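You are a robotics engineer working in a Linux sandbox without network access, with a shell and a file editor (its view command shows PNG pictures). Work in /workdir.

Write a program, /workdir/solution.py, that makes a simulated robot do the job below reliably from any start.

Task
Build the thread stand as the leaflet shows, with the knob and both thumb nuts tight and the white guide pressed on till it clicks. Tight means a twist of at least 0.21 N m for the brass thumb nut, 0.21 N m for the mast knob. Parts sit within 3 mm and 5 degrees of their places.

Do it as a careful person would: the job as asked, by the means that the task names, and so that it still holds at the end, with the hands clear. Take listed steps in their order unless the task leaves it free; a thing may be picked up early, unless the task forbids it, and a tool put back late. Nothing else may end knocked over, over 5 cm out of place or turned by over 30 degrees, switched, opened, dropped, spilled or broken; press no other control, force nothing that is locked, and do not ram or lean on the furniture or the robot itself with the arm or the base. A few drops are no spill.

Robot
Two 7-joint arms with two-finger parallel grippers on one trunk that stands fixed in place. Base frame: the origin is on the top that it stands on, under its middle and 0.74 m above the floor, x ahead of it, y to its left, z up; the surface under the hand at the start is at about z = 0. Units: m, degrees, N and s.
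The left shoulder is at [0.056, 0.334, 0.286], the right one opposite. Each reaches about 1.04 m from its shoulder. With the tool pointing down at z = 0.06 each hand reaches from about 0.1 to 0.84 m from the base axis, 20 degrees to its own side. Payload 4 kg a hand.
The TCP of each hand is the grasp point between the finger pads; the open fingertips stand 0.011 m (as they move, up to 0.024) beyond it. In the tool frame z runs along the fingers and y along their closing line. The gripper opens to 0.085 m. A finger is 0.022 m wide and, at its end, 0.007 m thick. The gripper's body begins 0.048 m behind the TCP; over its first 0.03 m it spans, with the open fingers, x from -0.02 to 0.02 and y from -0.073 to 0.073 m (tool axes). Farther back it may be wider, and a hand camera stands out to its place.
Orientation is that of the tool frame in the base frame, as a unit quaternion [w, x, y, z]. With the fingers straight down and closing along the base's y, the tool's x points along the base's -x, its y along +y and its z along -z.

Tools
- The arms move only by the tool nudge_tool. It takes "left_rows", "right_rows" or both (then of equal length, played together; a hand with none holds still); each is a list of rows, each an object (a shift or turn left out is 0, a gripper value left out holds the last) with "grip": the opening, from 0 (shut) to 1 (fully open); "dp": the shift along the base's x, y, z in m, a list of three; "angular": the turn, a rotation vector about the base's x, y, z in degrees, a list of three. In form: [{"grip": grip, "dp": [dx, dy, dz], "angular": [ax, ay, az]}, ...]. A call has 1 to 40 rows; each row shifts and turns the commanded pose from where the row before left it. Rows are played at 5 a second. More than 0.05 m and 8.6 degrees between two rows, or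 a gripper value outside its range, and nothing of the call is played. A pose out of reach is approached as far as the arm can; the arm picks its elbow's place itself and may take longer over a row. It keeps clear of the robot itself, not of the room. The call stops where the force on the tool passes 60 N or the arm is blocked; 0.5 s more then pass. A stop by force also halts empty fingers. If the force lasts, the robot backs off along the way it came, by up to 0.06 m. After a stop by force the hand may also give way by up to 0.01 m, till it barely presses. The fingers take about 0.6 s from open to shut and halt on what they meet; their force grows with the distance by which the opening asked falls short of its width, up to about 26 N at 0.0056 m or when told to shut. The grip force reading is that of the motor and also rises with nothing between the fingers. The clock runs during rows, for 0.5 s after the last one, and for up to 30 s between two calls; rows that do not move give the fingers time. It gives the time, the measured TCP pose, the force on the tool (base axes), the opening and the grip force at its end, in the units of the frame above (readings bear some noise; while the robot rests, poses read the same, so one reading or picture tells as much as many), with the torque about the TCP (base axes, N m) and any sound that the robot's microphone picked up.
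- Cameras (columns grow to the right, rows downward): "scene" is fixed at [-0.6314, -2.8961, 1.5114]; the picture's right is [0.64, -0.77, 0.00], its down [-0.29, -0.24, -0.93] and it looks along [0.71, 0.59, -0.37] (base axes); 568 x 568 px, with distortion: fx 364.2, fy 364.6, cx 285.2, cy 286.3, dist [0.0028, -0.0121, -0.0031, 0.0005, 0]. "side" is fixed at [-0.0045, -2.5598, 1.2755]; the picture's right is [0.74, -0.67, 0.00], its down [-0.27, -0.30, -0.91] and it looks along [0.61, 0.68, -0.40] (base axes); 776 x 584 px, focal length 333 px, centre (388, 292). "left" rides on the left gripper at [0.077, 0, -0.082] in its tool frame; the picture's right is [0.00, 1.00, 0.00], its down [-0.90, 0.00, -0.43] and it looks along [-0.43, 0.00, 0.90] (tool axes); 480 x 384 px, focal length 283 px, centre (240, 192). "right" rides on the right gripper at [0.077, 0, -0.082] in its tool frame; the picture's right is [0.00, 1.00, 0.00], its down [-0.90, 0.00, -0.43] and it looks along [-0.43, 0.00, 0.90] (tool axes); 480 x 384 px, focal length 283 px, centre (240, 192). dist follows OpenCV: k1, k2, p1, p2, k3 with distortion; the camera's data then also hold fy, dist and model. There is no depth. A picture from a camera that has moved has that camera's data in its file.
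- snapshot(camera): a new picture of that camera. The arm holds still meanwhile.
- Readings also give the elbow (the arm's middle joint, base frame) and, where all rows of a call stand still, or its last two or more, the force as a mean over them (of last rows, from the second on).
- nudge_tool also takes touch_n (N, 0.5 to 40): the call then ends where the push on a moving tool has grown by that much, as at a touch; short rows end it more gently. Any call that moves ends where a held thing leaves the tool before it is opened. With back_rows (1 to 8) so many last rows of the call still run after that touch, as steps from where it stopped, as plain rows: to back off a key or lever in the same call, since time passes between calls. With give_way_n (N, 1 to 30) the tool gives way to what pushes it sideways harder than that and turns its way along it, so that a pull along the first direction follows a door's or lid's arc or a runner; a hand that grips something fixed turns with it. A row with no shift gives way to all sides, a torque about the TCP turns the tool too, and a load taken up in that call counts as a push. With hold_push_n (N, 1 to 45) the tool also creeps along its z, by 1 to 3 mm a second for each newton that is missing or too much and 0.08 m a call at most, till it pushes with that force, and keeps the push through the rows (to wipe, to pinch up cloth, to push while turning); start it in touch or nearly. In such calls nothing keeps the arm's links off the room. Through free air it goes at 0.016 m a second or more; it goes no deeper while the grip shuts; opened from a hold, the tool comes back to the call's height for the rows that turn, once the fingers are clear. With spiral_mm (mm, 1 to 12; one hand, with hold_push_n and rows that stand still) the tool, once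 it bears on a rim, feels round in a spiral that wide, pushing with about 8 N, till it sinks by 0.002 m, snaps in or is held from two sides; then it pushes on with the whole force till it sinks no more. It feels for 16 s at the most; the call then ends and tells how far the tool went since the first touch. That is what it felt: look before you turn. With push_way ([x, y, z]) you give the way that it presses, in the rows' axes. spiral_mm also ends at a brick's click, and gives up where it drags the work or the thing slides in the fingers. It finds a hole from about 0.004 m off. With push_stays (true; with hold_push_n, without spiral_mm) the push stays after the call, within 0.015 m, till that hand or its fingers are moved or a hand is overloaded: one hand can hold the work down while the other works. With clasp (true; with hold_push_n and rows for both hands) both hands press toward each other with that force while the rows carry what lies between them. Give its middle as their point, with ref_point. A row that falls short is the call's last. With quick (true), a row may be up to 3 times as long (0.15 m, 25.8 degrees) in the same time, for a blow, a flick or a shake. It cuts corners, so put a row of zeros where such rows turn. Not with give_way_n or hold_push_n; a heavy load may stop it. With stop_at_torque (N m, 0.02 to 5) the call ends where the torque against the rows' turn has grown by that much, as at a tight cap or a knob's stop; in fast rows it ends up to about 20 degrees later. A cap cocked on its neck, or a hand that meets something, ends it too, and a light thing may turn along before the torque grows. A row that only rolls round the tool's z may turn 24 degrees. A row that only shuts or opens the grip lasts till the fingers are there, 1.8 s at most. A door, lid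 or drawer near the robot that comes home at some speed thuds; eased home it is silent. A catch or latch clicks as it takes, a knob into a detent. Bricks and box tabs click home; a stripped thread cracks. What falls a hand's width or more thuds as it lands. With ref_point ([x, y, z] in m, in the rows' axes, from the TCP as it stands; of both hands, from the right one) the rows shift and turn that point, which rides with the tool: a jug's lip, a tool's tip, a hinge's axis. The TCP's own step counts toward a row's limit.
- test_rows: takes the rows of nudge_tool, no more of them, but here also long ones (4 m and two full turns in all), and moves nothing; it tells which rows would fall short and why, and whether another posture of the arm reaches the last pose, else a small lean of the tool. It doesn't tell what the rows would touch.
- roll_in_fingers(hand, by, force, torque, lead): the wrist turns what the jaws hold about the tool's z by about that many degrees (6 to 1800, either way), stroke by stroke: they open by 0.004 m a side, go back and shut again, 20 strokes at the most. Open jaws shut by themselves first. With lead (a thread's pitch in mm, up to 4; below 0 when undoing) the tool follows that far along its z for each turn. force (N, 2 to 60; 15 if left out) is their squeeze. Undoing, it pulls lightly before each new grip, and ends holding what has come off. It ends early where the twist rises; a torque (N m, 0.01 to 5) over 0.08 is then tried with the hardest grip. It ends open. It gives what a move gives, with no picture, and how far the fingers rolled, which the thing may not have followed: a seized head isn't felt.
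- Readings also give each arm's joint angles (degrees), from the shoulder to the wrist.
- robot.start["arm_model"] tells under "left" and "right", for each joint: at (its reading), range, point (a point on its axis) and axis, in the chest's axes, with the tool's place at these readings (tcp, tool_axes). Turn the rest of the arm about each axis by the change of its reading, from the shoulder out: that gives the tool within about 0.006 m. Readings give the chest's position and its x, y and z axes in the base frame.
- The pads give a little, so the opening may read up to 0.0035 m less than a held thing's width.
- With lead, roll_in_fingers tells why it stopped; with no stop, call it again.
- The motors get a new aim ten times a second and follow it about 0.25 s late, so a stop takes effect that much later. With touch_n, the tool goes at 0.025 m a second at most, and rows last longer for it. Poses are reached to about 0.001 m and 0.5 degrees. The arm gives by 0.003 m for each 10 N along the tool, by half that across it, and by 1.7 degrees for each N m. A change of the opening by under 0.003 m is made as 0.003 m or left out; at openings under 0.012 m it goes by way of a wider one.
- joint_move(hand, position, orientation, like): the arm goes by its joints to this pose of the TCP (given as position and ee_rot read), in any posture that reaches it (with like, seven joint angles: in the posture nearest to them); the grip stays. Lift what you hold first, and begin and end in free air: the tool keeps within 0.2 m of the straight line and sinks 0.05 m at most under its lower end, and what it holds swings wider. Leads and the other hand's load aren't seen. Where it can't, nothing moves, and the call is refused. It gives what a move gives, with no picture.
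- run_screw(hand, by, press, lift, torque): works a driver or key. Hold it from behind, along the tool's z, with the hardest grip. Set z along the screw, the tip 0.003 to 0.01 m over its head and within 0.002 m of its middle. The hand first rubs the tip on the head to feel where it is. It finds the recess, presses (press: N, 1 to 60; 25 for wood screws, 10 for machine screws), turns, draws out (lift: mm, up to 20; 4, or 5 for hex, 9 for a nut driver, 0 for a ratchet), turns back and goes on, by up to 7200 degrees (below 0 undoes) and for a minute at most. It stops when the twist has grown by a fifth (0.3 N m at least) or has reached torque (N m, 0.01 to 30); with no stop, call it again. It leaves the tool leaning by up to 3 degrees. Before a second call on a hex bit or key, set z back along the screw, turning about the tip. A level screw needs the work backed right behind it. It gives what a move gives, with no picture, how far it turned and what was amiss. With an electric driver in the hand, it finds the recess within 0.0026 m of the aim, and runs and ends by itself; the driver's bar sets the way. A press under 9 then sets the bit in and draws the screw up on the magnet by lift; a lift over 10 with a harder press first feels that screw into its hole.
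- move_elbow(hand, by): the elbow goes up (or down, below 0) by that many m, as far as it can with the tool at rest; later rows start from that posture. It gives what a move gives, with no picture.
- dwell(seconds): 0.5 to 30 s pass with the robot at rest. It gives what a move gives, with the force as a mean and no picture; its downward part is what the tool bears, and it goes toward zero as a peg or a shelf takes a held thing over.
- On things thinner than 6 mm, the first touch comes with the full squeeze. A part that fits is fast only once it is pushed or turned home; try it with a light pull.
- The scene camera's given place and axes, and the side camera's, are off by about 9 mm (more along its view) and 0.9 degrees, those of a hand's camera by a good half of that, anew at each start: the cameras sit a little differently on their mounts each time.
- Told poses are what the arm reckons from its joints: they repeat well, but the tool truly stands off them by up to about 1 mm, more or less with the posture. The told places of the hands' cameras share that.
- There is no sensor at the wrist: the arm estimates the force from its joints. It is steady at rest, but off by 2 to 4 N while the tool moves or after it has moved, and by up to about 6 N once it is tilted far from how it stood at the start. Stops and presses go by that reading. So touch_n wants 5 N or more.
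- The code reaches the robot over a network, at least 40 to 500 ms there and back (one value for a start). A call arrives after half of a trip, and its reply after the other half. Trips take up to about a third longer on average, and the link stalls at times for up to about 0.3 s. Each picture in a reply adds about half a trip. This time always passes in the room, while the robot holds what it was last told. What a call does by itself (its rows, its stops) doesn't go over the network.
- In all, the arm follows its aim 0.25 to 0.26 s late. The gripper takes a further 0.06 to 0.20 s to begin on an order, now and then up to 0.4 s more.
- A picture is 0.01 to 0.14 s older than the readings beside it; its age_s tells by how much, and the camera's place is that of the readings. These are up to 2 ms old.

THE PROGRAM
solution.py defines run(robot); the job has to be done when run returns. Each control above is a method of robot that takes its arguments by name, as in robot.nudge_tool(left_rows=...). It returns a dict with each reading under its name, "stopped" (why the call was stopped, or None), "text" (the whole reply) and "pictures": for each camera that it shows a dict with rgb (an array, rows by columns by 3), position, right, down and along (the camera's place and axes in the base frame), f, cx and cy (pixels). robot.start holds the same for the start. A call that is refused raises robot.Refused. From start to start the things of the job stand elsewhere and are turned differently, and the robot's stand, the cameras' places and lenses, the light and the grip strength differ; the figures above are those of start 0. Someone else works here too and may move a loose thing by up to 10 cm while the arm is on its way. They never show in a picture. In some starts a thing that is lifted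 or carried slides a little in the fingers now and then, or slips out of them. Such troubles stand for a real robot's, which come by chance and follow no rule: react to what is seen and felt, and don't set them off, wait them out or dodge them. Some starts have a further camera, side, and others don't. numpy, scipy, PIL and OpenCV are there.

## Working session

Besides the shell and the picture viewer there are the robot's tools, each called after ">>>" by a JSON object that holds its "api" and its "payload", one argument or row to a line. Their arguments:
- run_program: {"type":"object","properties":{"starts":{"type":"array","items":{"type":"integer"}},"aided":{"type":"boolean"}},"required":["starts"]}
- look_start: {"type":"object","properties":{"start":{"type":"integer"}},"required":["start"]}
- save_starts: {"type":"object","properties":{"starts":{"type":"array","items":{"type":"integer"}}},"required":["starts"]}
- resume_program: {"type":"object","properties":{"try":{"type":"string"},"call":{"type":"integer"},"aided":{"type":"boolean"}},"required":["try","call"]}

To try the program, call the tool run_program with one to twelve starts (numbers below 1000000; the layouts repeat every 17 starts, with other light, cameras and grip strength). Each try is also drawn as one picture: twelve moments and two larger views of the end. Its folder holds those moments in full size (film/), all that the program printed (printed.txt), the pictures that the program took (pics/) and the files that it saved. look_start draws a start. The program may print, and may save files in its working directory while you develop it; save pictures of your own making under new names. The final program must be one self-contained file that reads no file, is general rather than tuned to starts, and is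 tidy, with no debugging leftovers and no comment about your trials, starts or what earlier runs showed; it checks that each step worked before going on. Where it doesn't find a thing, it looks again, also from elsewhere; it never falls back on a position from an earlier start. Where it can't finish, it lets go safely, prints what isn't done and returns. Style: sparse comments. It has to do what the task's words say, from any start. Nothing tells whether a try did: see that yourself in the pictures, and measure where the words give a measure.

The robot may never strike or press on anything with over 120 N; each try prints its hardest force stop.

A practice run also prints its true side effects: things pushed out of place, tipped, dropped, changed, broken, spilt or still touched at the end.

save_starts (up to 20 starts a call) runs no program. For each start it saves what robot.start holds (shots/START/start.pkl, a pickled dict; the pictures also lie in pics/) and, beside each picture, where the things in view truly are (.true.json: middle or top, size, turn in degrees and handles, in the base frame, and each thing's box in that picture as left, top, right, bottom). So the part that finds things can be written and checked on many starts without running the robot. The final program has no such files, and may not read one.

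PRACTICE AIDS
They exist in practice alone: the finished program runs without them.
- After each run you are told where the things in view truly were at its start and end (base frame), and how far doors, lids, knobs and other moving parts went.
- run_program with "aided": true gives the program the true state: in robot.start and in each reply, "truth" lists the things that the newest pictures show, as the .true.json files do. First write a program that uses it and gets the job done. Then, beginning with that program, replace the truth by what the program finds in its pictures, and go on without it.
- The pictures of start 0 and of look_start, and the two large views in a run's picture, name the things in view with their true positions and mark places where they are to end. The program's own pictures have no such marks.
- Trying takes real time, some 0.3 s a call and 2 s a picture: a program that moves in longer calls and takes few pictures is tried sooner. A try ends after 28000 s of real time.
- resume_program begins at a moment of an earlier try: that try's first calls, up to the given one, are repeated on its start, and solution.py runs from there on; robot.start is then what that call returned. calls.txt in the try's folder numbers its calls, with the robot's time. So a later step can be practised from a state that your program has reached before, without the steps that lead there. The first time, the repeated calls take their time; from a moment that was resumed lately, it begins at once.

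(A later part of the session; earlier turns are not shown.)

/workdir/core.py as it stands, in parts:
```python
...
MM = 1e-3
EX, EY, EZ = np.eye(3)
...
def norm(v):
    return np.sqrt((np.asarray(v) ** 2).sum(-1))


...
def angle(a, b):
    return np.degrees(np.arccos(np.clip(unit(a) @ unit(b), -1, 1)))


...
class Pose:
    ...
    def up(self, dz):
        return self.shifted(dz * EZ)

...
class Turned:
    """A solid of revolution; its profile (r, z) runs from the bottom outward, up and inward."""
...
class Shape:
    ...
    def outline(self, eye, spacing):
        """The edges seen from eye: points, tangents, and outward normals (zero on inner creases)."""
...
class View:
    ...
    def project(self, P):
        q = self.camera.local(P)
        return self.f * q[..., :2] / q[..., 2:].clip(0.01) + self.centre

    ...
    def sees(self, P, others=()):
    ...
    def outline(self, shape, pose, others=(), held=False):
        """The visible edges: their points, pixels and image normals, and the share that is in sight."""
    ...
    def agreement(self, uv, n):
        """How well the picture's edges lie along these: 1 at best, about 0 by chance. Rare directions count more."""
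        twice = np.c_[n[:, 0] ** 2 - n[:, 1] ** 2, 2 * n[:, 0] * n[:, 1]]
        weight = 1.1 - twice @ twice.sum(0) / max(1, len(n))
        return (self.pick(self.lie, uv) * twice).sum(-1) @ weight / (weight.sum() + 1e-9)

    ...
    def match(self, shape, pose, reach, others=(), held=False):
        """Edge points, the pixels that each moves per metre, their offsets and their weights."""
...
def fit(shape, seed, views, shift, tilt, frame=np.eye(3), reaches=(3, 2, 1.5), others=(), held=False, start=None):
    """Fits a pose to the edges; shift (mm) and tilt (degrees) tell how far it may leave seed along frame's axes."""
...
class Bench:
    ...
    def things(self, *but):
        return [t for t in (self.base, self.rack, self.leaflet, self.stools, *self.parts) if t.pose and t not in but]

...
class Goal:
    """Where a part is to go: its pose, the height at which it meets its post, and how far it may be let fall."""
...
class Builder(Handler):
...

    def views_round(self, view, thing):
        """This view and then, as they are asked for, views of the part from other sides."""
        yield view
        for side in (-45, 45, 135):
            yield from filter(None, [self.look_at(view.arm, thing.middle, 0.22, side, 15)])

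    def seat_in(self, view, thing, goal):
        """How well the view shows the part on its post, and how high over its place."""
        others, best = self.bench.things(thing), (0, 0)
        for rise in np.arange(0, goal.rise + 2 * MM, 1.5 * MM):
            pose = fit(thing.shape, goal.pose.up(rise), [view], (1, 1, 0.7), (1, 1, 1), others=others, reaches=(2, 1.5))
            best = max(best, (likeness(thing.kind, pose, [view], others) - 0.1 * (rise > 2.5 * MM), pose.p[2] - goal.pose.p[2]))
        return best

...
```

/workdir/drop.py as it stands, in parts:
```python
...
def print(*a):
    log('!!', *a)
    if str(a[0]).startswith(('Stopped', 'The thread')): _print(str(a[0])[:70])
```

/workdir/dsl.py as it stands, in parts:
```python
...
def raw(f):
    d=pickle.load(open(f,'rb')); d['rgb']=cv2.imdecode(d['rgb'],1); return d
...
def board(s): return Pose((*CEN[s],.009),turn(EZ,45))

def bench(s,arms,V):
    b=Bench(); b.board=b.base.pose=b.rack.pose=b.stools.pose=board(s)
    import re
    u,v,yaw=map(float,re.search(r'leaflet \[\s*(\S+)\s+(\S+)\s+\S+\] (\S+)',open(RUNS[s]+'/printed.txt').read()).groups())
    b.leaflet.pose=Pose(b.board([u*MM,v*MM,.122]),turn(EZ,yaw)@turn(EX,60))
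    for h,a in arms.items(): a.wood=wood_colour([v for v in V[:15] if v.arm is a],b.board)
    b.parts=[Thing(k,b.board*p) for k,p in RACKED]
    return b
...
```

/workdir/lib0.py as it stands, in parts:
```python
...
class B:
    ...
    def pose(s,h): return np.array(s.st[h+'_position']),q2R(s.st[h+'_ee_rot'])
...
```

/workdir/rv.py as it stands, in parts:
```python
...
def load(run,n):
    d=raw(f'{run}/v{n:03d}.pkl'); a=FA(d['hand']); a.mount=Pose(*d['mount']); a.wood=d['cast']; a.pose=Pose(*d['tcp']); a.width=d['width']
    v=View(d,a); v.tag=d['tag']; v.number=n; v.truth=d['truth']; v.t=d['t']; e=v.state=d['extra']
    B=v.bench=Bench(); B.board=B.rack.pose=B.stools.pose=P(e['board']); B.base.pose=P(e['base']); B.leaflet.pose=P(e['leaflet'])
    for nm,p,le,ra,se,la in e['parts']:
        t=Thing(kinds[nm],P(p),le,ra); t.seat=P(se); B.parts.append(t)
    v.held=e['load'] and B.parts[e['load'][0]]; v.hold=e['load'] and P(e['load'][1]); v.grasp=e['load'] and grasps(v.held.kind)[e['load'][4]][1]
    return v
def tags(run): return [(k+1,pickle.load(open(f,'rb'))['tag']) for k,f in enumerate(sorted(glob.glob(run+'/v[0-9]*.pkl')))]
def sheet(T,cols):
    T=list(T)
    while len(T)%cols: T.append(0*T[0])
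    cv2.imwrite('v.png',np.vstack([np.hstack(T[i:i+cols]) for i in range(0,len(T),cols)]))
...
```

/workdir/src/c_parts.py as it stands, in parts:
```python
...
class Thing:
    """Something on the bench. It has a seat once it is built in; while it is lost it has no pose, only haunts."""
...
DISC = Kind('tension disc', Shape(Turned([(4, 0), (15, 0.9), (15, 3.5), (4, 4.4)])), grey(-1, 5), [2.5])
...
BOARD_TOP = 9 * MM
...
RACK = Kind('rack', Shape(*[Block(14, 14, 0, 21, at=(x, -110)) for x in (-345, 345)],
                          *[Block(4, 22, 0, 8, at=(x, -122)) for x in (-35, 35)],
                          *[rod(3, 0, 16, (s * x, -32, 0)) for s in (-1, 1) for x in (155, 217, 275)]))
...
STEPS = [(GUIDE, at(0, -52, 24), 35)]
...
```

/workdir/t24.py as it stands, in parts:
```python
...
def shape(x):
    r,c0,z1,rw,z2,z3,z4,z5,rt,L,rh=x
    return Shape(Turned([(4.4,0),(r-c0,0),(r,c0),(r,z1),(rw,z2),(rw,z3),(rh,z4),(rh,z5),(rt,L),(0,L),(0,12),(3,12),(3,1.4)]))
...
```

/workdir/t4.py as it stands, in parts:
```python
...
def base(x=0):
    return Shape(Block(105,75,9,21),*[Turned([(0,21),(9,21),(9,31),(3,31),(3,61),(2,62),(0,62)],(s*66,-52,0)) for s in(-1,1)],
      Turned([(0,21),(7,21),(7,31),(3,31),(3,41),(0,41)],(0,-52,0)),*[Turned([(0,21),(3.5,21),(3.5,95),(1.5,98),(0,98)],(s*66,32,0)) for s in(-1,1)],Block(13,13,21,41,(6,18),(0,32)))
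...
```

```bash
cd /workdir && cat src/j_keep.py src/k_handle.py; cat dev.py; cat mk.py; cat build.sh
```

```text
# ---------------------------------------------------------------- keeping track of the parts

class Keeper(Scout):
    def arm_for(self, point):
        return self.arms['left' if self.bench.board.local(point)[0] > -0.05 else 'right']

    def take_stock(self):
        bench = self.bench
        bench.parts = [Thing(kind, bench.board * place, racked=True) for kind, place in RACKED]
        bench.parts += [Thing(kind) for kind in LOOSE]
        hints = [hint for kind in dict.fromkeys(LOOSE) for hint in self.recognise(kind, self.views)]
        for thing in bench.parts:
            if not thing.pose:
                with reported():
                    self.seek(thing, hints)

    def recognise(self, kind, views):
        """Gives the lost parts of a kind the places where the views show one; returns the unsure finds."""
        bench = self.bench
        kin, others, hints = [t for t in bench.parts if t.kind is kind], bench.things(), []
        finds = [bench.revisit(haunt, views[-1], others) for t in kin if not t.pose for haunt in t.haunts]
        for found in sorted(finds + bench.search(kind, views, others), key=lambda f: -f.score):
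            lost = [t for t in kin if not t.pose]
            if lost and all(norm(found.middle - t.middle) > 0.8 * kind.width for t in kin + hints if t.pose):
                if found.score > SURE:
                    lost[0].become(found)
                elif found.score > 0.25:
                    hints.append(found)
        return hints

    def seek(self, thing, hints=()):
        """Looks for a lost part: where it seemed to be, round its last place, then all over the bench."""
        board, kind = self.bench.board, thing.kind
        looks = [(hint.middle, 0.22, None) for hint in hints if hint.kind is kind][:3]
        looks += [(haunt.middle * [1, 1, 0], 0.33, side) for side in (-45, 135) for haunt in thing.haunts[:2]]
        looks += [(board([u, v, 0]), 0.36, side) for side in (-45, 135, 45)
                  for u in (-0.42, -0.15, 0.1, 0.35) for v in (0.09, -0.15)]
        tried = []
        while looks and not thing.pose:
            target, distance, heading = looks.pop(0)
            arm = self.arm_for(target)
            view = self.look_at(arm, target, distance, heading) or self.look_at(self.other(arm), target, distance, heading)
            for hint in self.recognise(kind, [view])[:2] if view and distance > 0.25 else ():
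                if all(norm(hint.middle - place) > 0.02 for place in tried):
                    tried.append(hint.middle)
                    looks.insert(0, (hint.middle, 0.22, None))
            if view and distance < 0.25:
                self.recognise(kind, [view])
        if not thing.pose:
            raise Trouble(f'the {kind.name} is not to be found')

    def watch(self, view, *but):
        """Notices loose parts that have been moved; tells whether any has."""
        bench, moved = self.bench, False
        for thing in bench.parts:
            if not thing.pose or thing.seat or thing.racked or thing in but:
                continue
            kind, others = thing.kind, bench.things(thing)
            if (view.outline(kind.shape, thing.pose, others)[3] > 0.7 and view.cover(kind, thing.pose, 0.2)[0] < 0.2
                    and view.slide(kind.shape, thing.pose, others, 0.15)[0] < 0.4):
                thing.lose()
                moved = True
            for found in bench.search(kind, [view], bench.things())[:1] if thing.pose and kind.shape is CONE else ():
                if found.score > SURE:
                    thing.become(found)
                    moved = True
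        for kind in {thing.kind for thing in bench.parts if not thing.pose}:
            self.recognise(kind, [view])
        return moved

    def check(self, thing, view):
        """Brings a part's pose up to date from a near view; tells whether the view leaves no doubt."""
        kind, others = thing.kind, self.bench.things(thing)
        if thing.racked:
            found = self.bench.revisit(thing, view, others)
            if found.score > SURE - 0.1:
                thing.pose = found.pose
                return True
        fits = self.bench.examine(thing, view)
        if fits[0].score < SURE - 0.05:
            thing.lose()
            self.recognise(kind, [view])
            return False
        moved = norm(fits[0].middle - thing.middle) > 0.012
        thing.become(fits[0])
        rivals = [f for f in fits if f.score > thing.score - 0.08 and angle(f.pose.z, thing.pose.z) > 7]
        return not (moved or rivals or thing.leaning)

    def inspect(self, thing):
        """Makes sure of how a part lies and of what is round it; returns the arm that looked."""
        heading, slant, sure = None, 0, False
        for _ in range(5):
            if not thing.pose:
                self.seek(thing)
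                heading, slant = None, 0
            arm, place = self.arm_for(thing.middle), thing.middle
            look = place, 0.18 + np.ptp(thing.pose(thing.shape.hull), axis=0).max() / 2, heading, slant
            view = self.look_at(arm, *look) or self.look_at(self.other(arm), *look)
            if not view:
                raise Trouble(f'no view of the {thing.kind.name}')
            self.watch(view, thing)
            sure = self.check(thing, view) or slant and thing.pose and norm(thing.middle - place) < 8 * MM
            for cone in [t for t in self.bench.parts if t.shape is CONE and not t.pose and t is not thing]:
                self.seek(cone)
            if sure:
                return view.arm
            heading, slant = bearing(view.tool.R[:, 1]) + 90 - 90 * np.sign(view.arm.roll), -15
        raise Trouble(f'the {thing.kind.name} is not to be made out')


# ---------------------------------------------------------------- taking and putting

class Handler(Keeper):
    def plan(self, thing, goal, arm, clearance, *but):
        """Rather than fit a part with a steeply tilted hand, stands it up nearby first."""
        spaces, kind = [self.space(a, thing, *but) for a in (arm, self.other(arm))], thing.kind
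        standing, lying = ([tilt for tilt in kind.asides if (tilt < 45) == up] for up in (True, False))
        return (goal and plan_move(spaces, kind, thing.pose, goal, 30, clearance)
                or plan_aside(spaces, thing, goal, standing, 30, clearance)
                or goal and plan_move(spaces, kind, thing.pose, goal, 135, clearance)
                or plan_aside(spaces, thing, goal, lying, 135, clearance))

    def fetch(self, thing, goal):
        """Takes up a part on its way to goal, or else the part that is in its way; tells where that goes next."""
        arm = self.inspect(thing)
        near = [t for t in self.bench.parts if t.pose and not t.seat and t is not thing and norm(t.middle - thing.middle) < 0.22]
        near.sort(key=lambda t: norm((t.middle - thing.middle)[:2]) - t.middle[2])
        for clearance in (ROOMY, TIGHT):
            plan = self.plan(thing, goal, arm, clearance)
            if plan:
                self.take(thing, plan)
                return plan.goal
            for other in near[:4] if goal and self.plan(thing, goal, arm, clearance, *near[:4]) else ():
                if self.plan(thing, goal, arm, clearance, other) and self.plan(other, None, arm, clearance):
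                    return self.fetch(other, None)
        raise Trouble(f'there is no way to take the {thing.kind.name}')

    def pinpoint(self, thing, view):
        """A part's pose from just before the fingers."""
        kind, others = thing.kind, self.bench.things(thing)
        views = [view] + [v for v in thing.views[:2] if v.arm is view.arm or thing.leaning]
        if thing.racked:
            pose = fit(kind.shape, thing.pose, views, (1.5, 1.5, 0.5), (0.7, 0.7, 2), others=others)
        else:
            pose = self.bench.refine(kind, thing.pose, views, others, thing.leaning)
        if not kind.turns:
            pose = Pose(pose.p, swing(thing.pose.z, pose.z) @ thing.pose.R)
        if (norm(pose(kind.shape.middle) - thing.middle) > 5 * MM or pose.degrees_to(thing.pose) > 7
                or likeness(kind, pose, [view], others) < 0.3):
            raise Trouble(f'the {kind.name} is not where it was')
        return pose

    def take(self, thing, plan):
        arm, grasp = plan.arm, plan.grasp
        grasp.mishaps += 1
        self.travel(arm, plan.standoff, grasp.opening)
        view = self.look(arm)
        if self.watch(view, thing):
            raise Trouble('something has been moved')
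        pose = self.pinpoint(thing, view)
        pick, thing.pose = pose * thing.pose.inv() * plan.pick, pose
        arm.play([pick.shifted(-back * pick.z) for back in np.linspace(grasp.back - 4 * MM, 0, 12)], touch_n=9)
        if norm(arm.pose.p - pick.p) > 3.5 * MM:
            self.withdraw(arm, grasp.back)
            raise Trouble(f'the fingers met something by the {thing.kind.name}')
        arm.grip(0)
        if not -6 * MM < arm.width - grasp.width < 3 * MM:
            self.withdraw(arm, grasp.back, grasp.opening)
            thing.lose()
            raise Trouble(f'the grip on the {thing.kind.name} is amiss')
        self.load = Load(arm, thing, grasp)
        self.load.hold = self.load.hold.shifted(arm.pose.local(pick.p) * [1, 0, 1])
        thing.leave()
        on_post = norm((thing.middle - plan.goal.pose.p)[:2]) < 0.01
        if arm.line(arm.aim.up(0.03 + on_post * plan.goal.rise), 0.01) or self.load.slipped():
            raise Trouble(f'the {thing.kind.name} did not come up')
        grasp.mishaps -= 1

    def withdraw(self, arm, back, opening=None):
        if opening:
            arm.grip(opening)
        arm.line(arm.aim.shifted(-back * arm.aim.z), 0.015)
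        arm.reckon()

    def let_go(self, pose):
        """Opens the fingers on a part that is then to lie at pose, and looks at it from a little way back."""
        load, self.load = self.load, None
        load.thing.pose, load.thing.leaning, load.thing.views = pose, False, []
        self.withdraw(load.arm, load.grasp.back, load.grasp.loose)
        return self.look(load.arm)

    def hover(self, goal):
        """Brings the load over goal and sees how it sits in the hand; returns the view and the part's pose for letting go."""
        load = self.load
        arm, kind = load.arm, load.thing.kind
        for _ in range(3):
            hold = load.hold
            _, pose = release_for(self.space(arm), kind, load.grasp.moved_to(hold.inv()), goal, arm.present_posture())
            if not pose:
                break
            self.travel(arm, pose.up(goal.pose.p[2] + goal.rise + HOVER - pose.p[2]) * hold.inv())
            view = self.look(arm)
            if load.slipped():
                break
            load.hold = fit_held(kind.shape, hold, view)
            load.thing.pose = arm.pose * load.hold
            if norm(load.hold.inv().p - hold.inv().p) < 3 * MM and load.hold.degrees_to(hold) < 4:
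                return view, pose
        raise Trouble(f'the {kind.name} cannot be put down as it is held')

    def lower(self, tool, left):
        """Lowers the tool till it is at that pose or meets something, most gently with that far left to go."""
        arm = self.load.arm
        heights = [arm.aim.p[2] - tool.p[2] - MM]
        while heights[-1] > 0:
            heights.append(max(0, heights[-1] - (1.5 if abs(heights[-1] - left) < 6 * MM else 4) * MM))
        arm.play([tool.up(h) for h in heights], touch_n=7)
        if self.load.slipped():
            raise Trouble(f'the {self.load.thing.kind.name} slipped out')
        return arm.pose.p[2] - tool.p[2]

    def set_down(self, goal):
        thing = self.load.thing
        view, pose = self.hover(goal)
        if self.watch(view, thing):
            raise Trouble('something has been moved')
        self.lower(pose * self.load.hold.inv(), 0)
        if angle(pose.z, EZ) < 45:
            pose = pose.turned(swing(pose.z, EZ), pose.p)
        self.check(thing, self.let_go(self.bench.settled(thing.shape, pose)))

    def recover(self):
        """Frees the hands after a trouble: what one still holds is put down."""
        load = self.load
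        for attempt in range(3):
            if not self.load or load.slipped():
                break
            with reported():
                load.arm.line(load.arm.aim.up(0.02), 0.01)
                load.arm.reckon()
                grasp, space = load.grasp.moved_to(load.hold.inv()), self.space(load.arm)
                goals = (goal for tilt in load.thing.kind.asides for goal in resting_places(self.bench, load.thing, tilt)
                         if release_for(space, load.thing.kind, grasp, goal, load.arm.present_posture())[1])
                for goal in itertools.islice(goals, attempt, attempt + 1):
                    self.set_down(goal)
        if self.load:
            if not load.slipped():
                load.arm.line(Pose([*load.arm.aim.p[:2], 0.03], load.arm.aim.R), 0.005, touch_n=6)
            load.thing.pose, self.load = load.arm.pose * load.hold, None
            load.thing.lose()
            self.withdraw(load.arm, 0.03, load.grasp.opening)


# dev only
import pickle, time, base64, traceback
LOG = open('log.txt', 'w')
STATE = None
HOOK = [None]
_print = print
def log(*a): _print(*a, file=LOG, flush=True)
def print(*a): log('!!', *a); _print(f'[{NOW["n"]}]', *[str(x)[:110] for x in a])
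NOW = {'n': 0, 'v': 0, 'b': None, 'last': {}, 't': 0}
def uvz(p):
    b = NOW['b'].bench
    return np.round(b.board.local(p) / MM, 1).tolist()
def r1(x): return np.round(x, 1).tolist()
class Proxy:
    def __init__(s, robot, start):
        s.r, s.start, s.Refused = robot, start, robot.Refused
    def __getattr__(s, name):
        f = getattr(s.r, name)
        def call(**k):
            NOW['n'] += 1
            r = f(**k)
            if name != 'snapshot':
                h = k.get('hand') or ('left' if 'left_rows' in k else 'right')
                NOW['last'] = {x: y for x, y in r.items() if x not in ('pictures', 'truth', 'text')}; NOW['t'] = r['t']
                o = {x: y for x, y in k.items() if not x.endswith('_rows') and x not in ('position', 'orientation', 'like', 'hand', 'push_way')}
                ex = {x[:14]: str(y)[:150] if x != 'stopped' else y[11:18] + y[y.find(':'):][:60] for x, y in r.items() if y is not None and not (x.startswith(('left_', 'right_', 'chest')) or 'joints allow' in x or x in ('text', 'truth', 'pictures', 't'))}
                log(f"   #{NOW['n']} t{r['t']} {h[0]}{len(k.get(h + '_rows', []))} {uvz(r[h + '_position'])} F{r[h + '_force']} w{r[h + '_gripper_width'] * 1e3:.1f} J3,7 {r[h + '_joint angles'][2]:.0f},{r[h + '_joint angles'][6]:.0f} e{r[h + '_elbow'][2]:.2f}", o or '', ex or '')
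            return r
        return call
def dump(b):
    P = lambda p: p and (p.p, p.R)
    return dict(board=P(b.bench.board), base=P(b.bench.base.pose), leaflet=P(b.bench.leaflet.pose),
                parts=[(t.kind.name, P(t.pose), t.leaning, t.racked, P(t.seat), [(P(h.pose), h.leaning, h.racked) for h in t.haunts]) for t in b.bench.parts],
                built=[b.bench.parts.index(t) for t in b.built], arms={h: (P(a.mount), a.wood, P(a.aim), a.heard) for h, a in b.arms.items()},
                load=b.load and (b.bench.parts.index(b.load.thing), P(b.load.hold), b.load.arm.hand, b.load.width, [g[1].letting_go for g in grasps(b.load.thing.kind)].index(b.load.grasp.letting_go)),
                now={k: v for k, v in NOW.items() if k != 'b'}, start={k: v for k, v in b.robot.start.items() if k in ('arm_model', 'chest position')})
def restore(b, d):
    P = lambda p: p and Pose(*p)
    kinds = {k.name: k for k in LOOSE + [r[0] for r in RACKED]}
    B = b.bench; B.board = B.rack.pose = B.stools.pose = P(d['board']); B.base.pose = P(d['base']); B.leaflet.pose = P(d['leaflet']); B.parts = []
    for n, p, le, ra, se, la in d['parts']:
        t = Thing(kinds[n], P(p), le, ra); t.seat = P(se); t.haunts = [Thing(t.kind, P(a), x, y) for a, x, y in la] if isinstance(la, list) else []; B.parts.append(t)
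    b.built = [B.parts[i] for i in d['built']]
    for h, (m, w, aim, heard) in d['arms'].items(): a = b.arms[h]; a.mount, a.wood, a.aim, a.heard = P(m), w, P(aim), heard
    if d['load']:
        i, hold, h, w, g = d['load']; b.load = Load(b.arms[h], B.parts[i], grasps(B.parts[i].kind)[g][1]); b.load.hold, b.load.width = P(hold), w
_look = Arm.look
def look(self):
    v = _look(self); NOW['v'] += 1; v.number = NOW['v']
    p = self.shot['pictures'][self.hand]
    pickle.dump(dict(p, rgb=cv2.imencode('.png', np.asarray(p['rgb']))[1], hand=self.hand, tcp=(self.pose.p, self.pose.R), width=self.width, mount=(self.mount.p, self.mount.R), cast=self.wood,
                     truth=self.shot.get('truth'), tag=traceback.extract_stack()[-3].name, t=self.reply['t'], joints=self.joints, extra=dump(NOW['b'])), open(f'v{v.number:03d}.pkl', 'wb'))
    log(f'   view {v.number} #{NOW["n"]}', traceback.extract_stack()[-3].name)
    return v
Arm.look = look
def wrapm(cls, name, after):
    f = getattr(cls, name) if cls else globals()[name]
    def g(*a, **k):
        t = time.process_time(); r = f(*a, **k); s = after(r, *a, **k)
        if s: log(f' {name}:', s, f'({time.process_time() - t:.0f}s)' if time.process_time() - t > 2 else '')
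        return r
    setattr(cls, name, g) if cls else globals().__setitem__(name, g)
def desc(t): return f'{t.kind.name} ' + (f'{uvz(t.middle)} t{angle(t.pose.z, EZ):.0f} s{t.score:.2f}' if t.pose else 'LOST')
def held_truth(v, hold):
    t = NOW['b'].load.thing; c = (v.tool * hold)(t.shape.middle)
    return ' '.join(f"true-est {r1(v.tool.R.T @ (o['centre'] - c) / MM)} tilt {o['tilt']}" for o in v.arm.shot.get('truth') or [] if o['name'] == t.kind.name and norm(o['centre'] - c) < 0.025)
def true_of(t, v):
    O = [o for o in v.arm.shot.get('truth') or [] if o['name'] == t.kind.name]
    o = t.pose and O and min(O, key=lambda o: norm(o['centre'] - t.middle))
    return f" | true-est {r1((o['centre'] - t.middle) / MM)} t{o['tilt']}" if o else ''.join(f" | true {uvz(np.array(o['centre']))} t{o['tilt']}" for o in O)
wrapm(Keeper, 'check', lambda r, s, t, v: f'{r} {desc(t)}' + 'L' * bool(t.leaning) + 'R' * bool(t.racked) + true_of(t, v))
wrapm(Keeper, 'watch', lambda r, s, *a: r and [desc(t) for t in s.bench.parts if not t.pose or t.shape is CONE])
wrapm(Keeper, 'take_stock', lambda r, s: [desc(t) for t in s.bench.parts if not t.racked])
wrapm(Keeper, 'seek', lambda r, s, t, *a: desc(t))
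wrapm(Handler, 'plan', lambda r, *a: f'{r.arm.hand} cost {r.cost:.0f} tilt {r.grasp.tilt} tool {r1(r.grasp.tool.p / MM)} w {r.grasp.width / MM:.1f} to {uvz(r.goal.pose.p)}' if r else 'none')
wrapm(Handler, 'pinpoint', lambda r, s, t, v: f'{r1((r(t.shape.middle) - t.middle) / MM)} {r.degrees_to(t.pose):.1f}deg like {likeness(t.kind, r, [v], s.bench.things(t)):.2f}')
wrapm(None, 'fit_held', lambda r, sh, h, v: f'{r1((r(h.inv().p)) / MM)} {r1(rotation_vector(r.R @ h.R.T))} e{v.agreement(*v.outline(sh, v.tool * r, held=True)[1:3]):.2f} ' + held_truth(v, r))
wrapm(Builder, 'true_place', lambda r, s, *a: r1(r @ s.bench.board.R / MM))
wrapm(Handler, 'lower', lambda r, s, tool, left: f'left {r / MM:.1f} of {left / MM:.1f}, off {r1((s.load.arm.pose.p - tool.p) @ s.bench.board.R / MM)[:2]}')
wrapm(Builder, 'skew', lambda r, *a: f'{r:.1f}')
wrapm(Screwing, 'tighten', lambda r, s, *a: f'{r} turned {s.turned:.0f} range {s.low:.0f} {s.high:.0f}')
wrapm(Builder, 'seat_in', lambda r, *a: f'{r[0]:.2f} {r[1] / MM:.1f}')
_build_in = Builder.build_in
def build_in(self, kind, *a):
    pickle.dump(dump(self), open(f'state{len(self.built)}.pkl', 'wb'))
    log(f'STEP {len(self.built)} {kind.name} after call {NOW["n"]} t{NOW["t"]} cpu {time.process_time():.0f}')
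    if len(self.built) == STOP: raise SystemExit
    _build_in(self, kind, *a)
Builder.build_in = build_in
_init = Builder.__init__
def init(self, robot):
    start = dict(robot.start)
    if STATE:
        d = pickle.loads(base64.b64decode(STATE)); start = {**d['start'], **d['now']['last']}; NOW.update(d['now'])
    _init(self, Proxy(robot, start)); NOW['b'] = self
    if STATE:
        restore(self, d); self.get_bearings = self.take_stock = lambda: None
Builder.__init__ = init
STOP = None
_run = run
def run(robot):
    try:
        if HOOK[0]: HOOK[0](Builder(robot))
        else: _run(robot)
    except SystemExit: pass
    except Exception: log(traceback.format_exc()); _print('CRASH', traceback.format_exc()[-150:])
    log(f'END t{NOW["t"]} calls {NOW["n"]} views {NOW["v"]} cpu {time.process_time():.0f}')
"""mk.py [stop=N] [state=FILE] [extra.py..]: dev build"""
import sys,os,base64,pickle
os.system('sh build.sh dev.py'); s=open('solution.py').read()
for a in sys.argv[1:]:
    if a.startswith('stop='): s+=f'STOP = {a[5:]}\n'
    elif a.startswith('state='):
        d=pickle.load(open(a[6:],'rb')); d=d.get('extra',d); print('resume at call',d['now']['n']); s+=f'STATE = {base64.b64encode(pickle.dumps(d))!r}\n'
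    else: s+=open(a).read()
open('solution.py','w').write(s)
cd /workdir; cat src/[a-y]_*.py > core.py; if [ -n "$1" ]; then cat core.py "$@" > solution.py; else cp core.py solution.py; fi
```

```bash
cd /workdir && cat t35.py; cat rv.py; cat drop.py; cat dg.py; cat ed.py; ls runs
```

```text
"""seat_in: present and absent"""
from rv import *
import collections
NEXT={1:2,2:5,3:4,4:6,5:7,6:8,9:11,10:12,11:13,12:14,15:16,16:17,17:18}; R=collections.defaultdict(list)
for run in sorted(glob.glob('runs/018_start*')+glob.glob('runs/020_start2[14569]')):
    last=None
    for l in open(run+'/log.txt'):
        if l.startswith('   view') and l.split()[-1]=='let_go': last=int(l.split()[1])
        if l.startswith('STEP') and last and 0<int(l.split()[1]):
            k=int(l.split()[1])-1; v=load(run,last); B=Builder.__new__(Builder); b=B.bench=v.bench
            for j in (k,NEXT.get(k)):
                if j is None: continue
                kind,place,entry=STEPS[j]; g=Goal(kind.shape,b.base.pose*place,BOARD_TOP+entry*MM)
                t=min([t for t in b.parts if t.kind is kind and t.pose],key=lambda t:norm(t.pose.p-g.pose.p)) if j==k else Thing(kind,g.pose)
                s,z=B.seat_in(v,t,g); R[kind.name[-6:],j==k].append(s if z<3.3*MM else -s)
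for (k,pos),x in sorted(R.items()):
    x=np.sort(x).round(2); print(k,'present' if pos else 'absent',len(x),x[:5] if pos else x[-4:])
"""load logged views with their state"""
from dsl import *
kinds={k.name:k for k in LOOSE+[r[0] for r in RACKED]}
def P(p): return p and Pose(*p)
def load(run,n):
    d=raw(f'{run}/v{n:03d}.pkl'); a=FA(d['hand']); a.mount=Pose(*d['mount']); a.wood=d['cast']; a.pose=Pose(*d['tcp']); a.width=d['width']
    v=View(d,a); v.tag=d['tag']; v.number=n; v.truth=d['truth']; v.t=d['t']; e=v.state=d['extra']
    B=v.bench=Bench(); B.board=B.rack.pose=B.stools.pose=P(e['board']); B.base.pose=P(e['base']); B.leaflet.pose=P(e['leaflet'])
    for nm,p,le,ra,se,la in e['parts']:
        t=Thing(kinds[nm],P(p),le,ra); t.seat=P(se); B.parts.append(t)
    v.held=e['load'] and B.parts[e['load'][0]]; v.hold=e['load'] and P(e['load'][1]); v.grasp=e['load'] and grasps(v.held.kind)[e['load'][4]][1]
    return v
def tags(run): return [(k+1,pickle.load(open(f,'rb'))['tag']) for k,f in enumerate(sorted(glob.glob(run+'/v[0-9]*.pkl')))]
def sheet(T,cols):
    T=list(T)
    while len(T)%cols: T.append(0*T[0])
    cv2.imwrite('v.png',np.vstack([np.hstack(T[i:i+cols]) for i in range(0,len(T),cols)]))
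def full(v,scale=1,over=True):
    im=cv2.resize(np.ascontiguousarray(v.rgb[:,:,::-1]),None,fx=scale,fy=scale,interpolation=cv2.INTER_CUBIC)
    for t in v.bench.things() if over else ():
        if t.kind in(LEAFLET,STOOLS,RACK): continue
        for p in (v.outline(t.shape,t.pose,(),t is v.held)[1]+.5)*scale-.5: cv2.circle(im,(int(p[0]*8),int(p[1]*8)),5,(255,255,0),-1,cv2.LINE_AA,3)
    cv2.putText(im,f'{v.number} {v.tag}',(3,13),0,.5,(0,255,255),1); return im
if __name__=='__main__':
    run=glob.glob(f'runs/{sys.argv[1]}')[0]
    sheet([full(load(run,abs(int(n))),float(sys.argv[3]),int(n)>0) for n in sys.argv[4:]],int(sys.argv[2]))


# dev: forced drops
DROP = {'rng': None, 'armed': False}
_bi = Builder.build_in
def build_in(self, kind, *a):
    if DROP['rng'] is None:
        DROP['rng'] = np.random.default_rng(int(abs(self.bench.board.p[0]) * 1e7) % 100000)
    DROP['armed'] = DROP['rng'].random() < (0.25 if kind is DISC else 0.45)
    _bi(self, kind, *a)
Builder.build_in = build_in
_play = Arm.play
def play(self, poses, opening=None, then=None, **o):
    b = NOW['b']
    if DROP['armed'] and b.load and b.load.arm is self and traceback.extract_stack()[-2].name == 'travel':
        DROP['armed'] = False
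        k = min(len(poses) // 2, max(0, int(DROP['rng'].integers(-2, 9))))
        _play(self, [self.aim] + poses[:k], None, min(0.085, self.width + 0.012))
        log('DROP', b.load.thing.kind.name, k, uvz((self.pose * b.load.hold)(b.load.thing.shape.middle)))
        _play(self, [self.aim], 0)
        return 'dropped'
    return _play(self, poses, opening, then, **o)
Arm.play = play
def print(*a):
    log('!!', *a)
    if str(a[0]).startswith(('Stopped', 'The thread')): _print(str(a[0])[:70])
"""dg.py RUN step [maxlines]: digest of a step"""
import sys,re
L=open('runs/'+sys.argv[1].replace('s','_start')+'/log.txt').read().split('\n'); on=False; out=[]; v=''
for l in L:
    if l.startswith('STEP'): on=l.split()[1]==sys.argv[2]
    if not on: continue
    if l.startswith('   view'): v='v'+l.split()[1]; continue
    if l.startswith('   #') or l.startswith((' true_place',' pinpoint')): continue
    l=re.sub(r'\.\d(?=[,\]])','',l); l=re.sub(r' tool \[.*?\] w [\d.]+','',l); l=l.replace(', ',',')
    for k in('tension ','brass thumb ',' yarn cone','china ','cone ','true-est '): l=l.replace(k,'')
    out.append((v+' ' if l[:6] in(' check',' seek:',' seat_',' fit_h') else '')+l.strip()[:95])
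a=int(sys.argv[4]) if len(sys.argv)>4 else 0
print('\n'.join(out[a:a+int((sys.argv+[40])[3])]), f'\n({len(out)} lines)')
def sub(p,a,b,n=1):
    p=p if '/' in p or p.endswith('.py') else __import__('glob').glob(f'src/{p}_*.py')[0]
    s=open(p).read(); assert s.count(a)>=1,(p,a); open(p,'w').write(s.replace(a,b) if n==0 else s.replace(a,b,n))
def between(p,a,b,new):
    p=p if '/' in p or p.endswith('.py') else __import__('glob').glob(f'src/{p}_*.py')[0]
    s=open(p).read(); i=s.index(a); j=s.index(b,i+1) if b else len(s); open(p,'w').write(s[:i]+new+s[j:])
002_start0
003_start0
004_start0
005_start0
006_start0
007_start0
008_start0
009_start0
010_start0
010_start5
011_start0
012_start1
012_start10
012_start11
012_start12
012_start13
012_start16
012_start2
012_start3
012_start5
012_start6
012_start8
012_start9
013_start1
014_start10
014_start11
014_start12
014_start13
014_start15
014_start16
014_start2
014_start3
014_start5
014_start6
014_start8
014_start9
015_start0
016_start0
017_start0
017_start3
017_start6
017_start8
018_start1
018_start12
018_start13
018_start15
018_start16
018_start2
018_start5
018_start9
020_start17
020_start20
020_start21
020_start23
020_start24
020_start25
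020_start26
020_start27
020_start28
020_start29
020_start30
```

```bash
cd /workdir && export OMP_NUM_THREADS=1; for s in 5 6; do echo "== s23 $s"; python3 dg.py 020s23 $s 30; done; for s in 5 6; do echo "== s20 $s"; python3 dg.py 020s20 $s 30; done
```

```text
== s23 5
STEP 5 spring after call 126 t256.5 cpu 35
v40 check: True spring [-274,-32,18] t1 s0.00R | [-0,0,0] t0
plan: right cost 36 tilt 0 to [-66,-52,32] (13s)
DROP spring 1 [-272,-33,91]
!! the spring slipped out
v42 seek: spring [-265,-48,5] t90 s0.54
v43 check: False spring [-265,-47,4] t91 s0.52 | [0,-0,1] t90
v44 check: False spring [-265,-47,4] t91 s0.53 | [0,-0,1] t90
plan: right cost 75 tilt 90 to [-133,-126,6] (13s)
v46 fit_held: [-0,0,0] [-0,-0,0] e0.44 [0,-0,-1] tilt 89
lower: left 0.1 of 0,off [0,0]
v47 check: False spring [-139,-118,2] t90 s0.64 | [1,0,3] t90
v48 check: False spring [-139,-118,2] t91 s0.59 | [1,0,3] t90
v49 check: False spring [-138,-118,4] t91 s0.62 | [0,-0,1] t90
plan: right cost 70 tilt 90 to [-133,-126,6] (12s)
v51 fit_held: [-0,0,0] [-0,-1,-0] e0.42 [1,0,-1] tilt 90
lower: left 0.2 of 0,off [-0,-0]
v52 check: False spring [-142,-122,3] t90 s0.64 | [0,0,3] t90
v53 check: False spring [-142,-122,2] t91 s0.62 | [0,0,3] t90
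v54 check: False spring [-141,-122,4] t92 s0.61 | [0,-0,1] t90
plan: right cost 126 tilt 60 to [-66,-52,32] (6s)
v56 fit_held: [-6,0,4] [-0,-1,0] e0.75 [4,-0,-6] tilt 2
v57 fit_held: [0,0,1] [-0,-0,0] e0.69 [5,-0,-7] tilt 1
lower: left 17.2 of 25,off [0,-0]
v58 fit_held: [-0,0,0] [-0,-0,0] e0.70 [6,-0,-8] tilt 0
lower: left 16.5 of 25,off [0,0]
v59 fit_held: [-0,-0,0] [0,-0,0] e0.73 [6,-0,-8] tilt 1
lower: left 15.8 of 25,off [0,0]
v60 seat_in: 0.04 1.4
v61 seat_in: 0.36 1.4 
(30 lines)
== s23 6
STEP 6 spring after call 200 t435.2 cpu 83
v62 check: True spring [274,-31,18] t2 s0.00R | [0,0,0] t0
plan: left cost 34 tilt 0 to [66,-52,32] (7s)
DROP spring 0 [273,-31,47]
!! the spring slipped out
v64 seek: spring [275,-31,17] t4 s0.72
v65 check: True spring [275,-31,17] t4 s0.72R | [0,0,1] t0
plan: left cost 35 tilt 0 to [66,-52,32] (7s)
v67 fit_held: [-0,0,1] [-0,-2,0] e0.73 [1,0,-3] tilt 4
lower: left 22.7 of 25,off [0,0]
v68 seat_in: 0.48 -0.3 
(11 lines)
== s20 5
STEP 5 spring after call 110 t214.5 cpu 22
v36 check: True spring [-275,-32,18] t0 s0.00R | [-0,0,0] t0
plan: right cost 34 tilt 0 to [-66,-52,32] (11s)
DROP spring 0 [-275,-32,49]
!! the spring slipped out
v42 seek: spring [-274,-33,18] t1 s0.52
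v43 check: True spring [-274,-32,18] t2 s0.52R | [0,1,2] t17
plan: right cost 35 tilt 0 to [-66,-52,32] (14s)
v45 fit_held: [-0,0,1] [-0,-2,-0] e0.36 [2,-0,-3] tilt 11
lower: left 22.9 of 25,off [-0,0]
v46 seat_in: 0.05 -0.1
v47 seat_in: 0.25 1.4
v48 seat_in: 0.34 1.5 
(13 lines)
== s20 6
STEP 6 spring after call 150 t314.5 cpu 50
v49 check: True spring [275,-30,18] t2 s0.00R | [0,-1,0] t0
plan: left cost 34 tilt 0 to [66,-52,32] (6s)
v51 fit_held: [-0,-0,1] [0,-2,0] e0.58 [3,0,-2] tilt 2
lower: left 23.5 of 25,off [-0,-0]
v52 seat_in: 0.28 -0.2
v53 seat_in: 0.43 -0.1 
(7 lines)
```

```bash
cd /workdir && export OMP_NUM_THREADS=1; cat cz.py; cat > t36.py <<'EOF'
"""spring seat crops: present / absent"""
from rv import *
T=[]
for run in sorted(glob.glob('runs/018_start*')+glob.glob('runs/020_start2[14569]'))[::2]:
    last=None
    for l in open(run+'/log.txt'):
        if l.startswith('   view') and l.split()[-1]=='let_go': last=int(l.split()[1])
        if l.startswith('STEP') and last and int(l.split()[1])-1 in (2,5):
            v=load(run,last); b=v.bench; kind,place,entry=STEPS[5]; p=b.base.pose*place
            c=v.project(p(kind.shape.middle)); h=int(v.f*0.024/norm(p.p-v.camera.p))
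            im=cv2.getRectSubPix(np.ascontiguousarray(v.rgb[:,:,::-1]),(2*h,2*h),tuple(map(float,c)))
            im=cv2.resize(im,(170,170),interpolation=cv2.INTER_CUBIC); cv2.putText(im,run[6:].replace('_start','s')+f' {last}',(2,12),0,.4,(0,255,255),1); T.append(im)
sheet(T,6)
EOF
python3 t36.py
```

```text
"""cz.py cols size RUN:view:kindprefix[:half_mm] ..: crops round the (true or estimated) part, plain and overlaid"""
from rv import *
T=[]; S=int(sys.argv[2])
for a in sys.argv[3:]:
    r,n,k,*h=a.split(':'); v=load('runs/'+r.replace('s','_start'),int(n)); C=[t for t in v.bench.parts if k in t.kind.name and t.pose and not t.seat]
    O=[np.array(o['centre']) for o in v.truth or [] if k in o['name']]
    c=min([t.middle for t in C]+O*(not C or h[1:]==['t']),key=lambda p:norm(v.project(p)-v.centre)); w=v.f*float((h+[25])[0])*MM/norm(c-v.camera.p); p=v.project(c); sc=S/2/w
    im=cv2.warpAffine(np.ascontiguousarray(v.rgb[:,:,::-1]),np.array([[sc,0,S/2-sc*p[0]],[0,sc,S/2-sc*p[1]]]),(S,S),flags=cv2.INTER_CUBIC)
    for t in C:
        for q in (v.outline(t.shape,t.pose,(),t is v.held)[1]-p)*sc+S/2: cv2.circle(im,(int(q[0]),int(q[1])),1,(255,255,0),-1)
    for o in O: q=(v.project(o)-p)*sc+S/2; cv2.circle(im,(int(q[0]),int(q[1])),3,(0,0,255),-1)
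    cv2.putText(im,f'{r[3:]}:{n} {v.tag}',(3,13),0,.45,(0,255,255),1); T.append(im)
sheet(T,int(sys.argv[1]))
```

View /workdir/v.png

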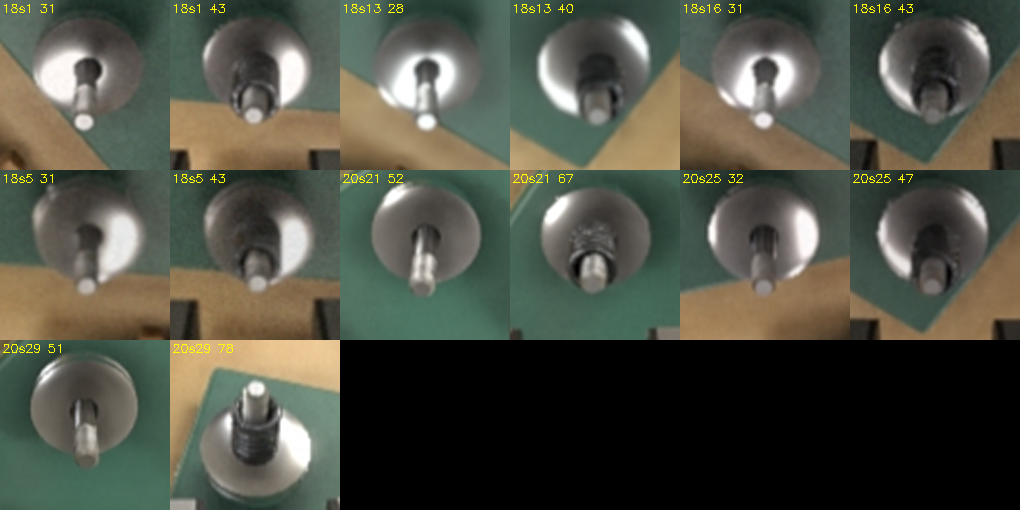

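```bash
cd /workdir && export OMP_NUM_THREADS=1; cat > t37.py <<'EOF'
"""seat_in over all views, by obliqueness: t37.py step.."""
from rv import *
import collections
R=collections.defaultdict(list); WANT=list(map(int,sys.argv[1:]))
PREV={2:1,4:3,5:2,6:4,16:15}; NEXT={2:5,4:6,5:7,6:8,16:17}
for run in sorted(glob.glob('runs/018_start*')+glob.glob('runs/020_start2[14569]')):
    step=-1
    for l in open(run+'/log.txt'):
        if l.startswith('STEP'): step=int(l.split()[1])
        if not l.startswith('   view') or step<0: continue
        n=int(l.split()[1]); v=None
        for j in WANT:
            tag=l.split()[-1]
            present=j<step<=NEXT[j] and not (step==NEXT[j] and tag in('let_go','hover','confirm','views_round')); absent=PREV[j]<step<=j and not (step==j and tag not in('look_at','take'))
            if not (present or absent): continue
            v=v or load(run,n); B=Builder.__new__(Builder); b=B.bench=v.bench
            kind,place,entry=STEPS[j]; g=Goal(kind.shape,b.base.pose*place,BOARD_TOP+entry*MM); c=g.pose(kind.shape.middle)
            d=norm(v.camera.p-c); a=angle(v.camera.p-c,EZ)
            t=min([t for t in b.parts if t.kind is kind and t.pose],key=lambda t:norm(t.pose.p-g.pose.p)) if present else Thing(kind,g.pose)
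            if d>0.33 or v.outline(kind.shape,g.pose,b.things(t))[3]<0.7: continue
            s,z=B.seat_in(v,t,g); R[kind.name[-6:],int(a//15)*15,present].append((round(s,2),round(z/MM,1),round(d,2),run[6:].replace('_start','s'),n))
for (k,a,pos),x in sorted(R.items()):
    x=sorted(x,reverse=not pos); print(k,a,'present' if pos else 'absent',len(x),'med',x[len(x)//2][0],[tuple(map(lambda y:y if isinstance(y,(str,int)) else float(y),e)) for e in x[:3]])
EOF
(python3 t37.py 5 6 > o1.txt &  python3 t37.py 2 4 16 > o2.txt; wait); cat o1.txt o2.txt
```

```text
spring 0 absent 3 med 0.45 [(0.55, 1.3, 0.23, '18s13', 41), (0.45, -0.1, 0.21, '18s2', 41), (0.43, 25.1, 0.21, '18s2', 40)]
spring 15 absent 1 med 0.2 [(0.2, -0.0, 0.27, '18s13', 41)]
spring 30 absent 10 med 0.05 [(0.21, 1.4, 0.25, '18s2', 40), (0.15, -0.7, 0.18, '20s26', 57), (0.09, -0.3, 0.18, '20s26', 67)]
spring 30 present 9 med 0.43 [(0, 0.0, 0.22, '18s5', 55), (0.35, 0.0, 0.19, '18s15', 52), (0.41, 1.3, 0.24, '18s15', 55)]
spring 45 absent 20 med 0 [(0.19, 1.4, 0.32, '20s29', 66), (0.1, 0.2, 0.21, '18s5', 42), (0.1, -0.1, 0.22, '18s5', 43)]
spring 45 present 13 med 0.54 [(0.32, 1.3, 0.23, '20s25', 67), (0.32, 1.5, 0.22, '18s15', 46), (0.38, 0.2, 0.22, '18s15', 47)]
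spring 60 absent 2 med 0 [(0.03, 27.5, 0.19, '20s26', 74), (0, 0.0, 0.24, '20s29', 70)]
spring 60 present 2 med 0.46 [(0.45, 0.1, 0.18, '20s25', 68), (0.46, 0.1, 0.32, '20s21', 79)]
n disc 0 present 3 med 0.87 [(0.85, 2.6, 0.24, '18s13', 41), (0.87, 2.9, 0.22, '18s2', 41), (0.88, 2.8, 0.22, '18s2', 40)]
n disc 15 absent 6 med 0.81 [(0.83, -0.6, 0.3, '20s29', 38), (0.82, 0.5, 0.3, '20s29', 42), (0.82, 0.5, 0.3, '20s29', 34)]
n disc 15 present 1 med 0.81 [(0.81, 0.7, 0.28, '18s13', 41)]
n disc 30 absent 10 med 0.67 [(0.82, -0.9, 0.31, '20s29', 30), (0.78, 0.7, 0.32, '20s24', 26), (0.78, -0.4, 0.32, '20s21', 34)]
n disc 30 present 25 med 0.77 [(0.44, 1.4, 0.23, '18s5', 43), (0.72, 0.4, 0.21, '18s12', 63), (0.72, 1.9, 0.26, '18s2', 40)]
n disc 45 absent 10 med 0.61 [(0.79, -0.8, 0.25, '18s2', 24), (0.75, -1.2, 0.28, '18s13', 25), (0.72, -1.3, 0.27, '18s16', 28)]
n disc 45 present 18 med 0.78 [(0.52, 1.3, 0.22, '18s5', 42), (0.69, 0.1, 0.21, '18s2', 35), (0.7, 1.5, 0.22, '18s1', 39)]
n disc 60 absent 2 med 0.33 [(0.49, -0.9, 0.31, '20s24', 31), (0.33, 0.5, 0.28, '20s21', 36)]
n disc 60 present 1 med 0.76 [(0.76, 0.2, 0.19, '20s26', 74)]
```

```bash
cd /workdir && export OMP_NUM_THREADS=1; cat > t38.py <<'EOF'
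"""one or two discs in let_go views"""
from rv import *
prof=[(4, 0), (15, 0.9), (15, 3.5), (4, 4.4)]
PAIR=Shape(Turned(prof),Turned(prof,(0,0,4.4))); R={1:[],2:[]}
for run in sorted(glob.glob('runs/018_start*')+glob.glob('runs/020_start*')):
    last=None
    for l in open(run+'/log.txt'):
        if l.startswith('   view') and l.split()[-1]=='let_go': last=int(l.split()[1])
        if l.startswith('STEP') and last and int(l.split()[1])-1 in (1,2,3,4):
            k=int(l.split()[1])-1; v=load(run,last); b=v.bench; p=b.base.pose*STEPS[k-(k+1)%2][1]; oth=[b.base]
            S=[]
            for sh in (DISC.shape,PAIR):
                best=0
                for dz in (0,2.2,4.4)[:3 if sh is DISC.shape else 1]:
                    q=fit(sh,p.up(dz*MM),[v],(1.5,1.5,.5),(1,1,1),others=oth,reaches=(3,2,1.5))
                    P,uv,n,_=v.outline(sh,q,oth); best=max(best,v.agreement(uv,n))
                    P,g,off,w=v.match(sh,q,1.5,oth)
                S+=[best,np.average(abs(off),weights=w)]
            R[2-k%2].append(np.round([S[2]-S[0],S[3]-S[1],S[0],S[2]],2))
for k in R:
    A=np.array(R[k]); print(k,len(A)); print(' dscore',np.sort(A[:,0])); print(' doff',np.sort(A[:,1]))
EOF
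python3 t38.py
```

```text
1 36
 dscore [-0.42 -0.29 -0.28 -0.27 -0.25 -0.25 -0.25 -0.25 -0.22 -0.22 -0.21 -0.21
 -0.21 -0.21 -0.2  -0.2  -0.19 -0.19 -0.19 -0.18 -0.18 -0.17 -0.16 -0.16
 -0.16 -0.14 -0.14 -0.14 -0.14 -0.14 -0.12 -0.12 -0.1  -0.1  -0.08 -0.04]
 doff [-0.28 -0.08 -0.05 -0.02  0.01  0.03  0.03  0.04  0.04  0.08  0.09  0.1
  0.12  0.13  0.14  0.14  0.14  0.15  0.17  0.17  0.18  0.18  0.18  0.19
  0.2   0.2   0.21  0.22  0.22  0.24  0.24  0.25  0.25  0.25  0.26  0.33]
2 36
 dscore [-0.15 -0.13 -0.11 -0.1  -0.09 -0.09 -0.09 -0.08 -0.08 -0.07 -0.07 -0.06
 -0.06 -0.06 -0.06 -0.06 -0.06 -0.05 -0.05 -0.03 -0.03 -0.02 -0.02 -0.02
 -0.02 -0.02 -0.02 -0.01 -0.01  0.    0.01  0.02  0.03  0.04  0.05  0.05]
 doff [-0.08 -0.06 -0.04 -0.02 -0.01 -0.01 -0.    0.02  0.03  0.03  0.03  0.03
  0.07  0.07  0.08  0.08  0.08  0.08  0.09  0.1   0.1   0.1   0.11  0.11
  0.11  0.12  0.12  0.12  0.13  0.14  0.14  0.15  0.15  0.17  0.17  0.19]
```

```bash
cd /workdir && export OMP_NUM_THREADS=1; cat > t39.py <<'EOF'
from rv import *
T=[]
for run in ['runs/018_start5','runs/020_start25']:
  best={}
  for n,tag in tags(run)[45:]:
    d=raw(f'{run}/v{n:03d}.pkl'); e=d['extra']; board=P(e['board']); cam=np.array(d['position'])
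    v=None
    for x in (-275,-217,155):
        c=board(np.array([x,-32,8])*MM); dist=norm(cam-c); a=angle(cam-c,EZ)
        if dist<0.3 and a>35:
            v=v or load(run,n)
            if v.sees(c[None],v.bench.things(v.bench.rack))[0] and dist<best.get(x,(9,))[0]: best[x]=(dist,v,c)
  for x,(dist,v,c) in best.items():
    p=v.project(c); w=v.f*0.025/dist; S=300; sc=S/2/w
    im=cv2.warpAffine(np.ascontiguousarray(v.rgb[:,:,::-1]),np.array([[sc,0,S/2-sc*p[0]],[0,sc,S/2-sc*p[1]]]),(S,S),flags=cv2.INTER_CUBIC)
    for q in (v.outline(RACK.shape,v.bench.board,())[1]-p)*sc+S/2: cv2.circle(im,(int(q[0]),int(q[1])),1,(255,255,0),-1)
    cv2.putText(im,f'{x} {v.number} {angle(v.camera.p-c,EZ):.0f}',(3,13),0,.45,(0,255,255),1); T.append(im)
sheet(T,3)
EOF
python3 t39.py
```

```text
(no output)
```

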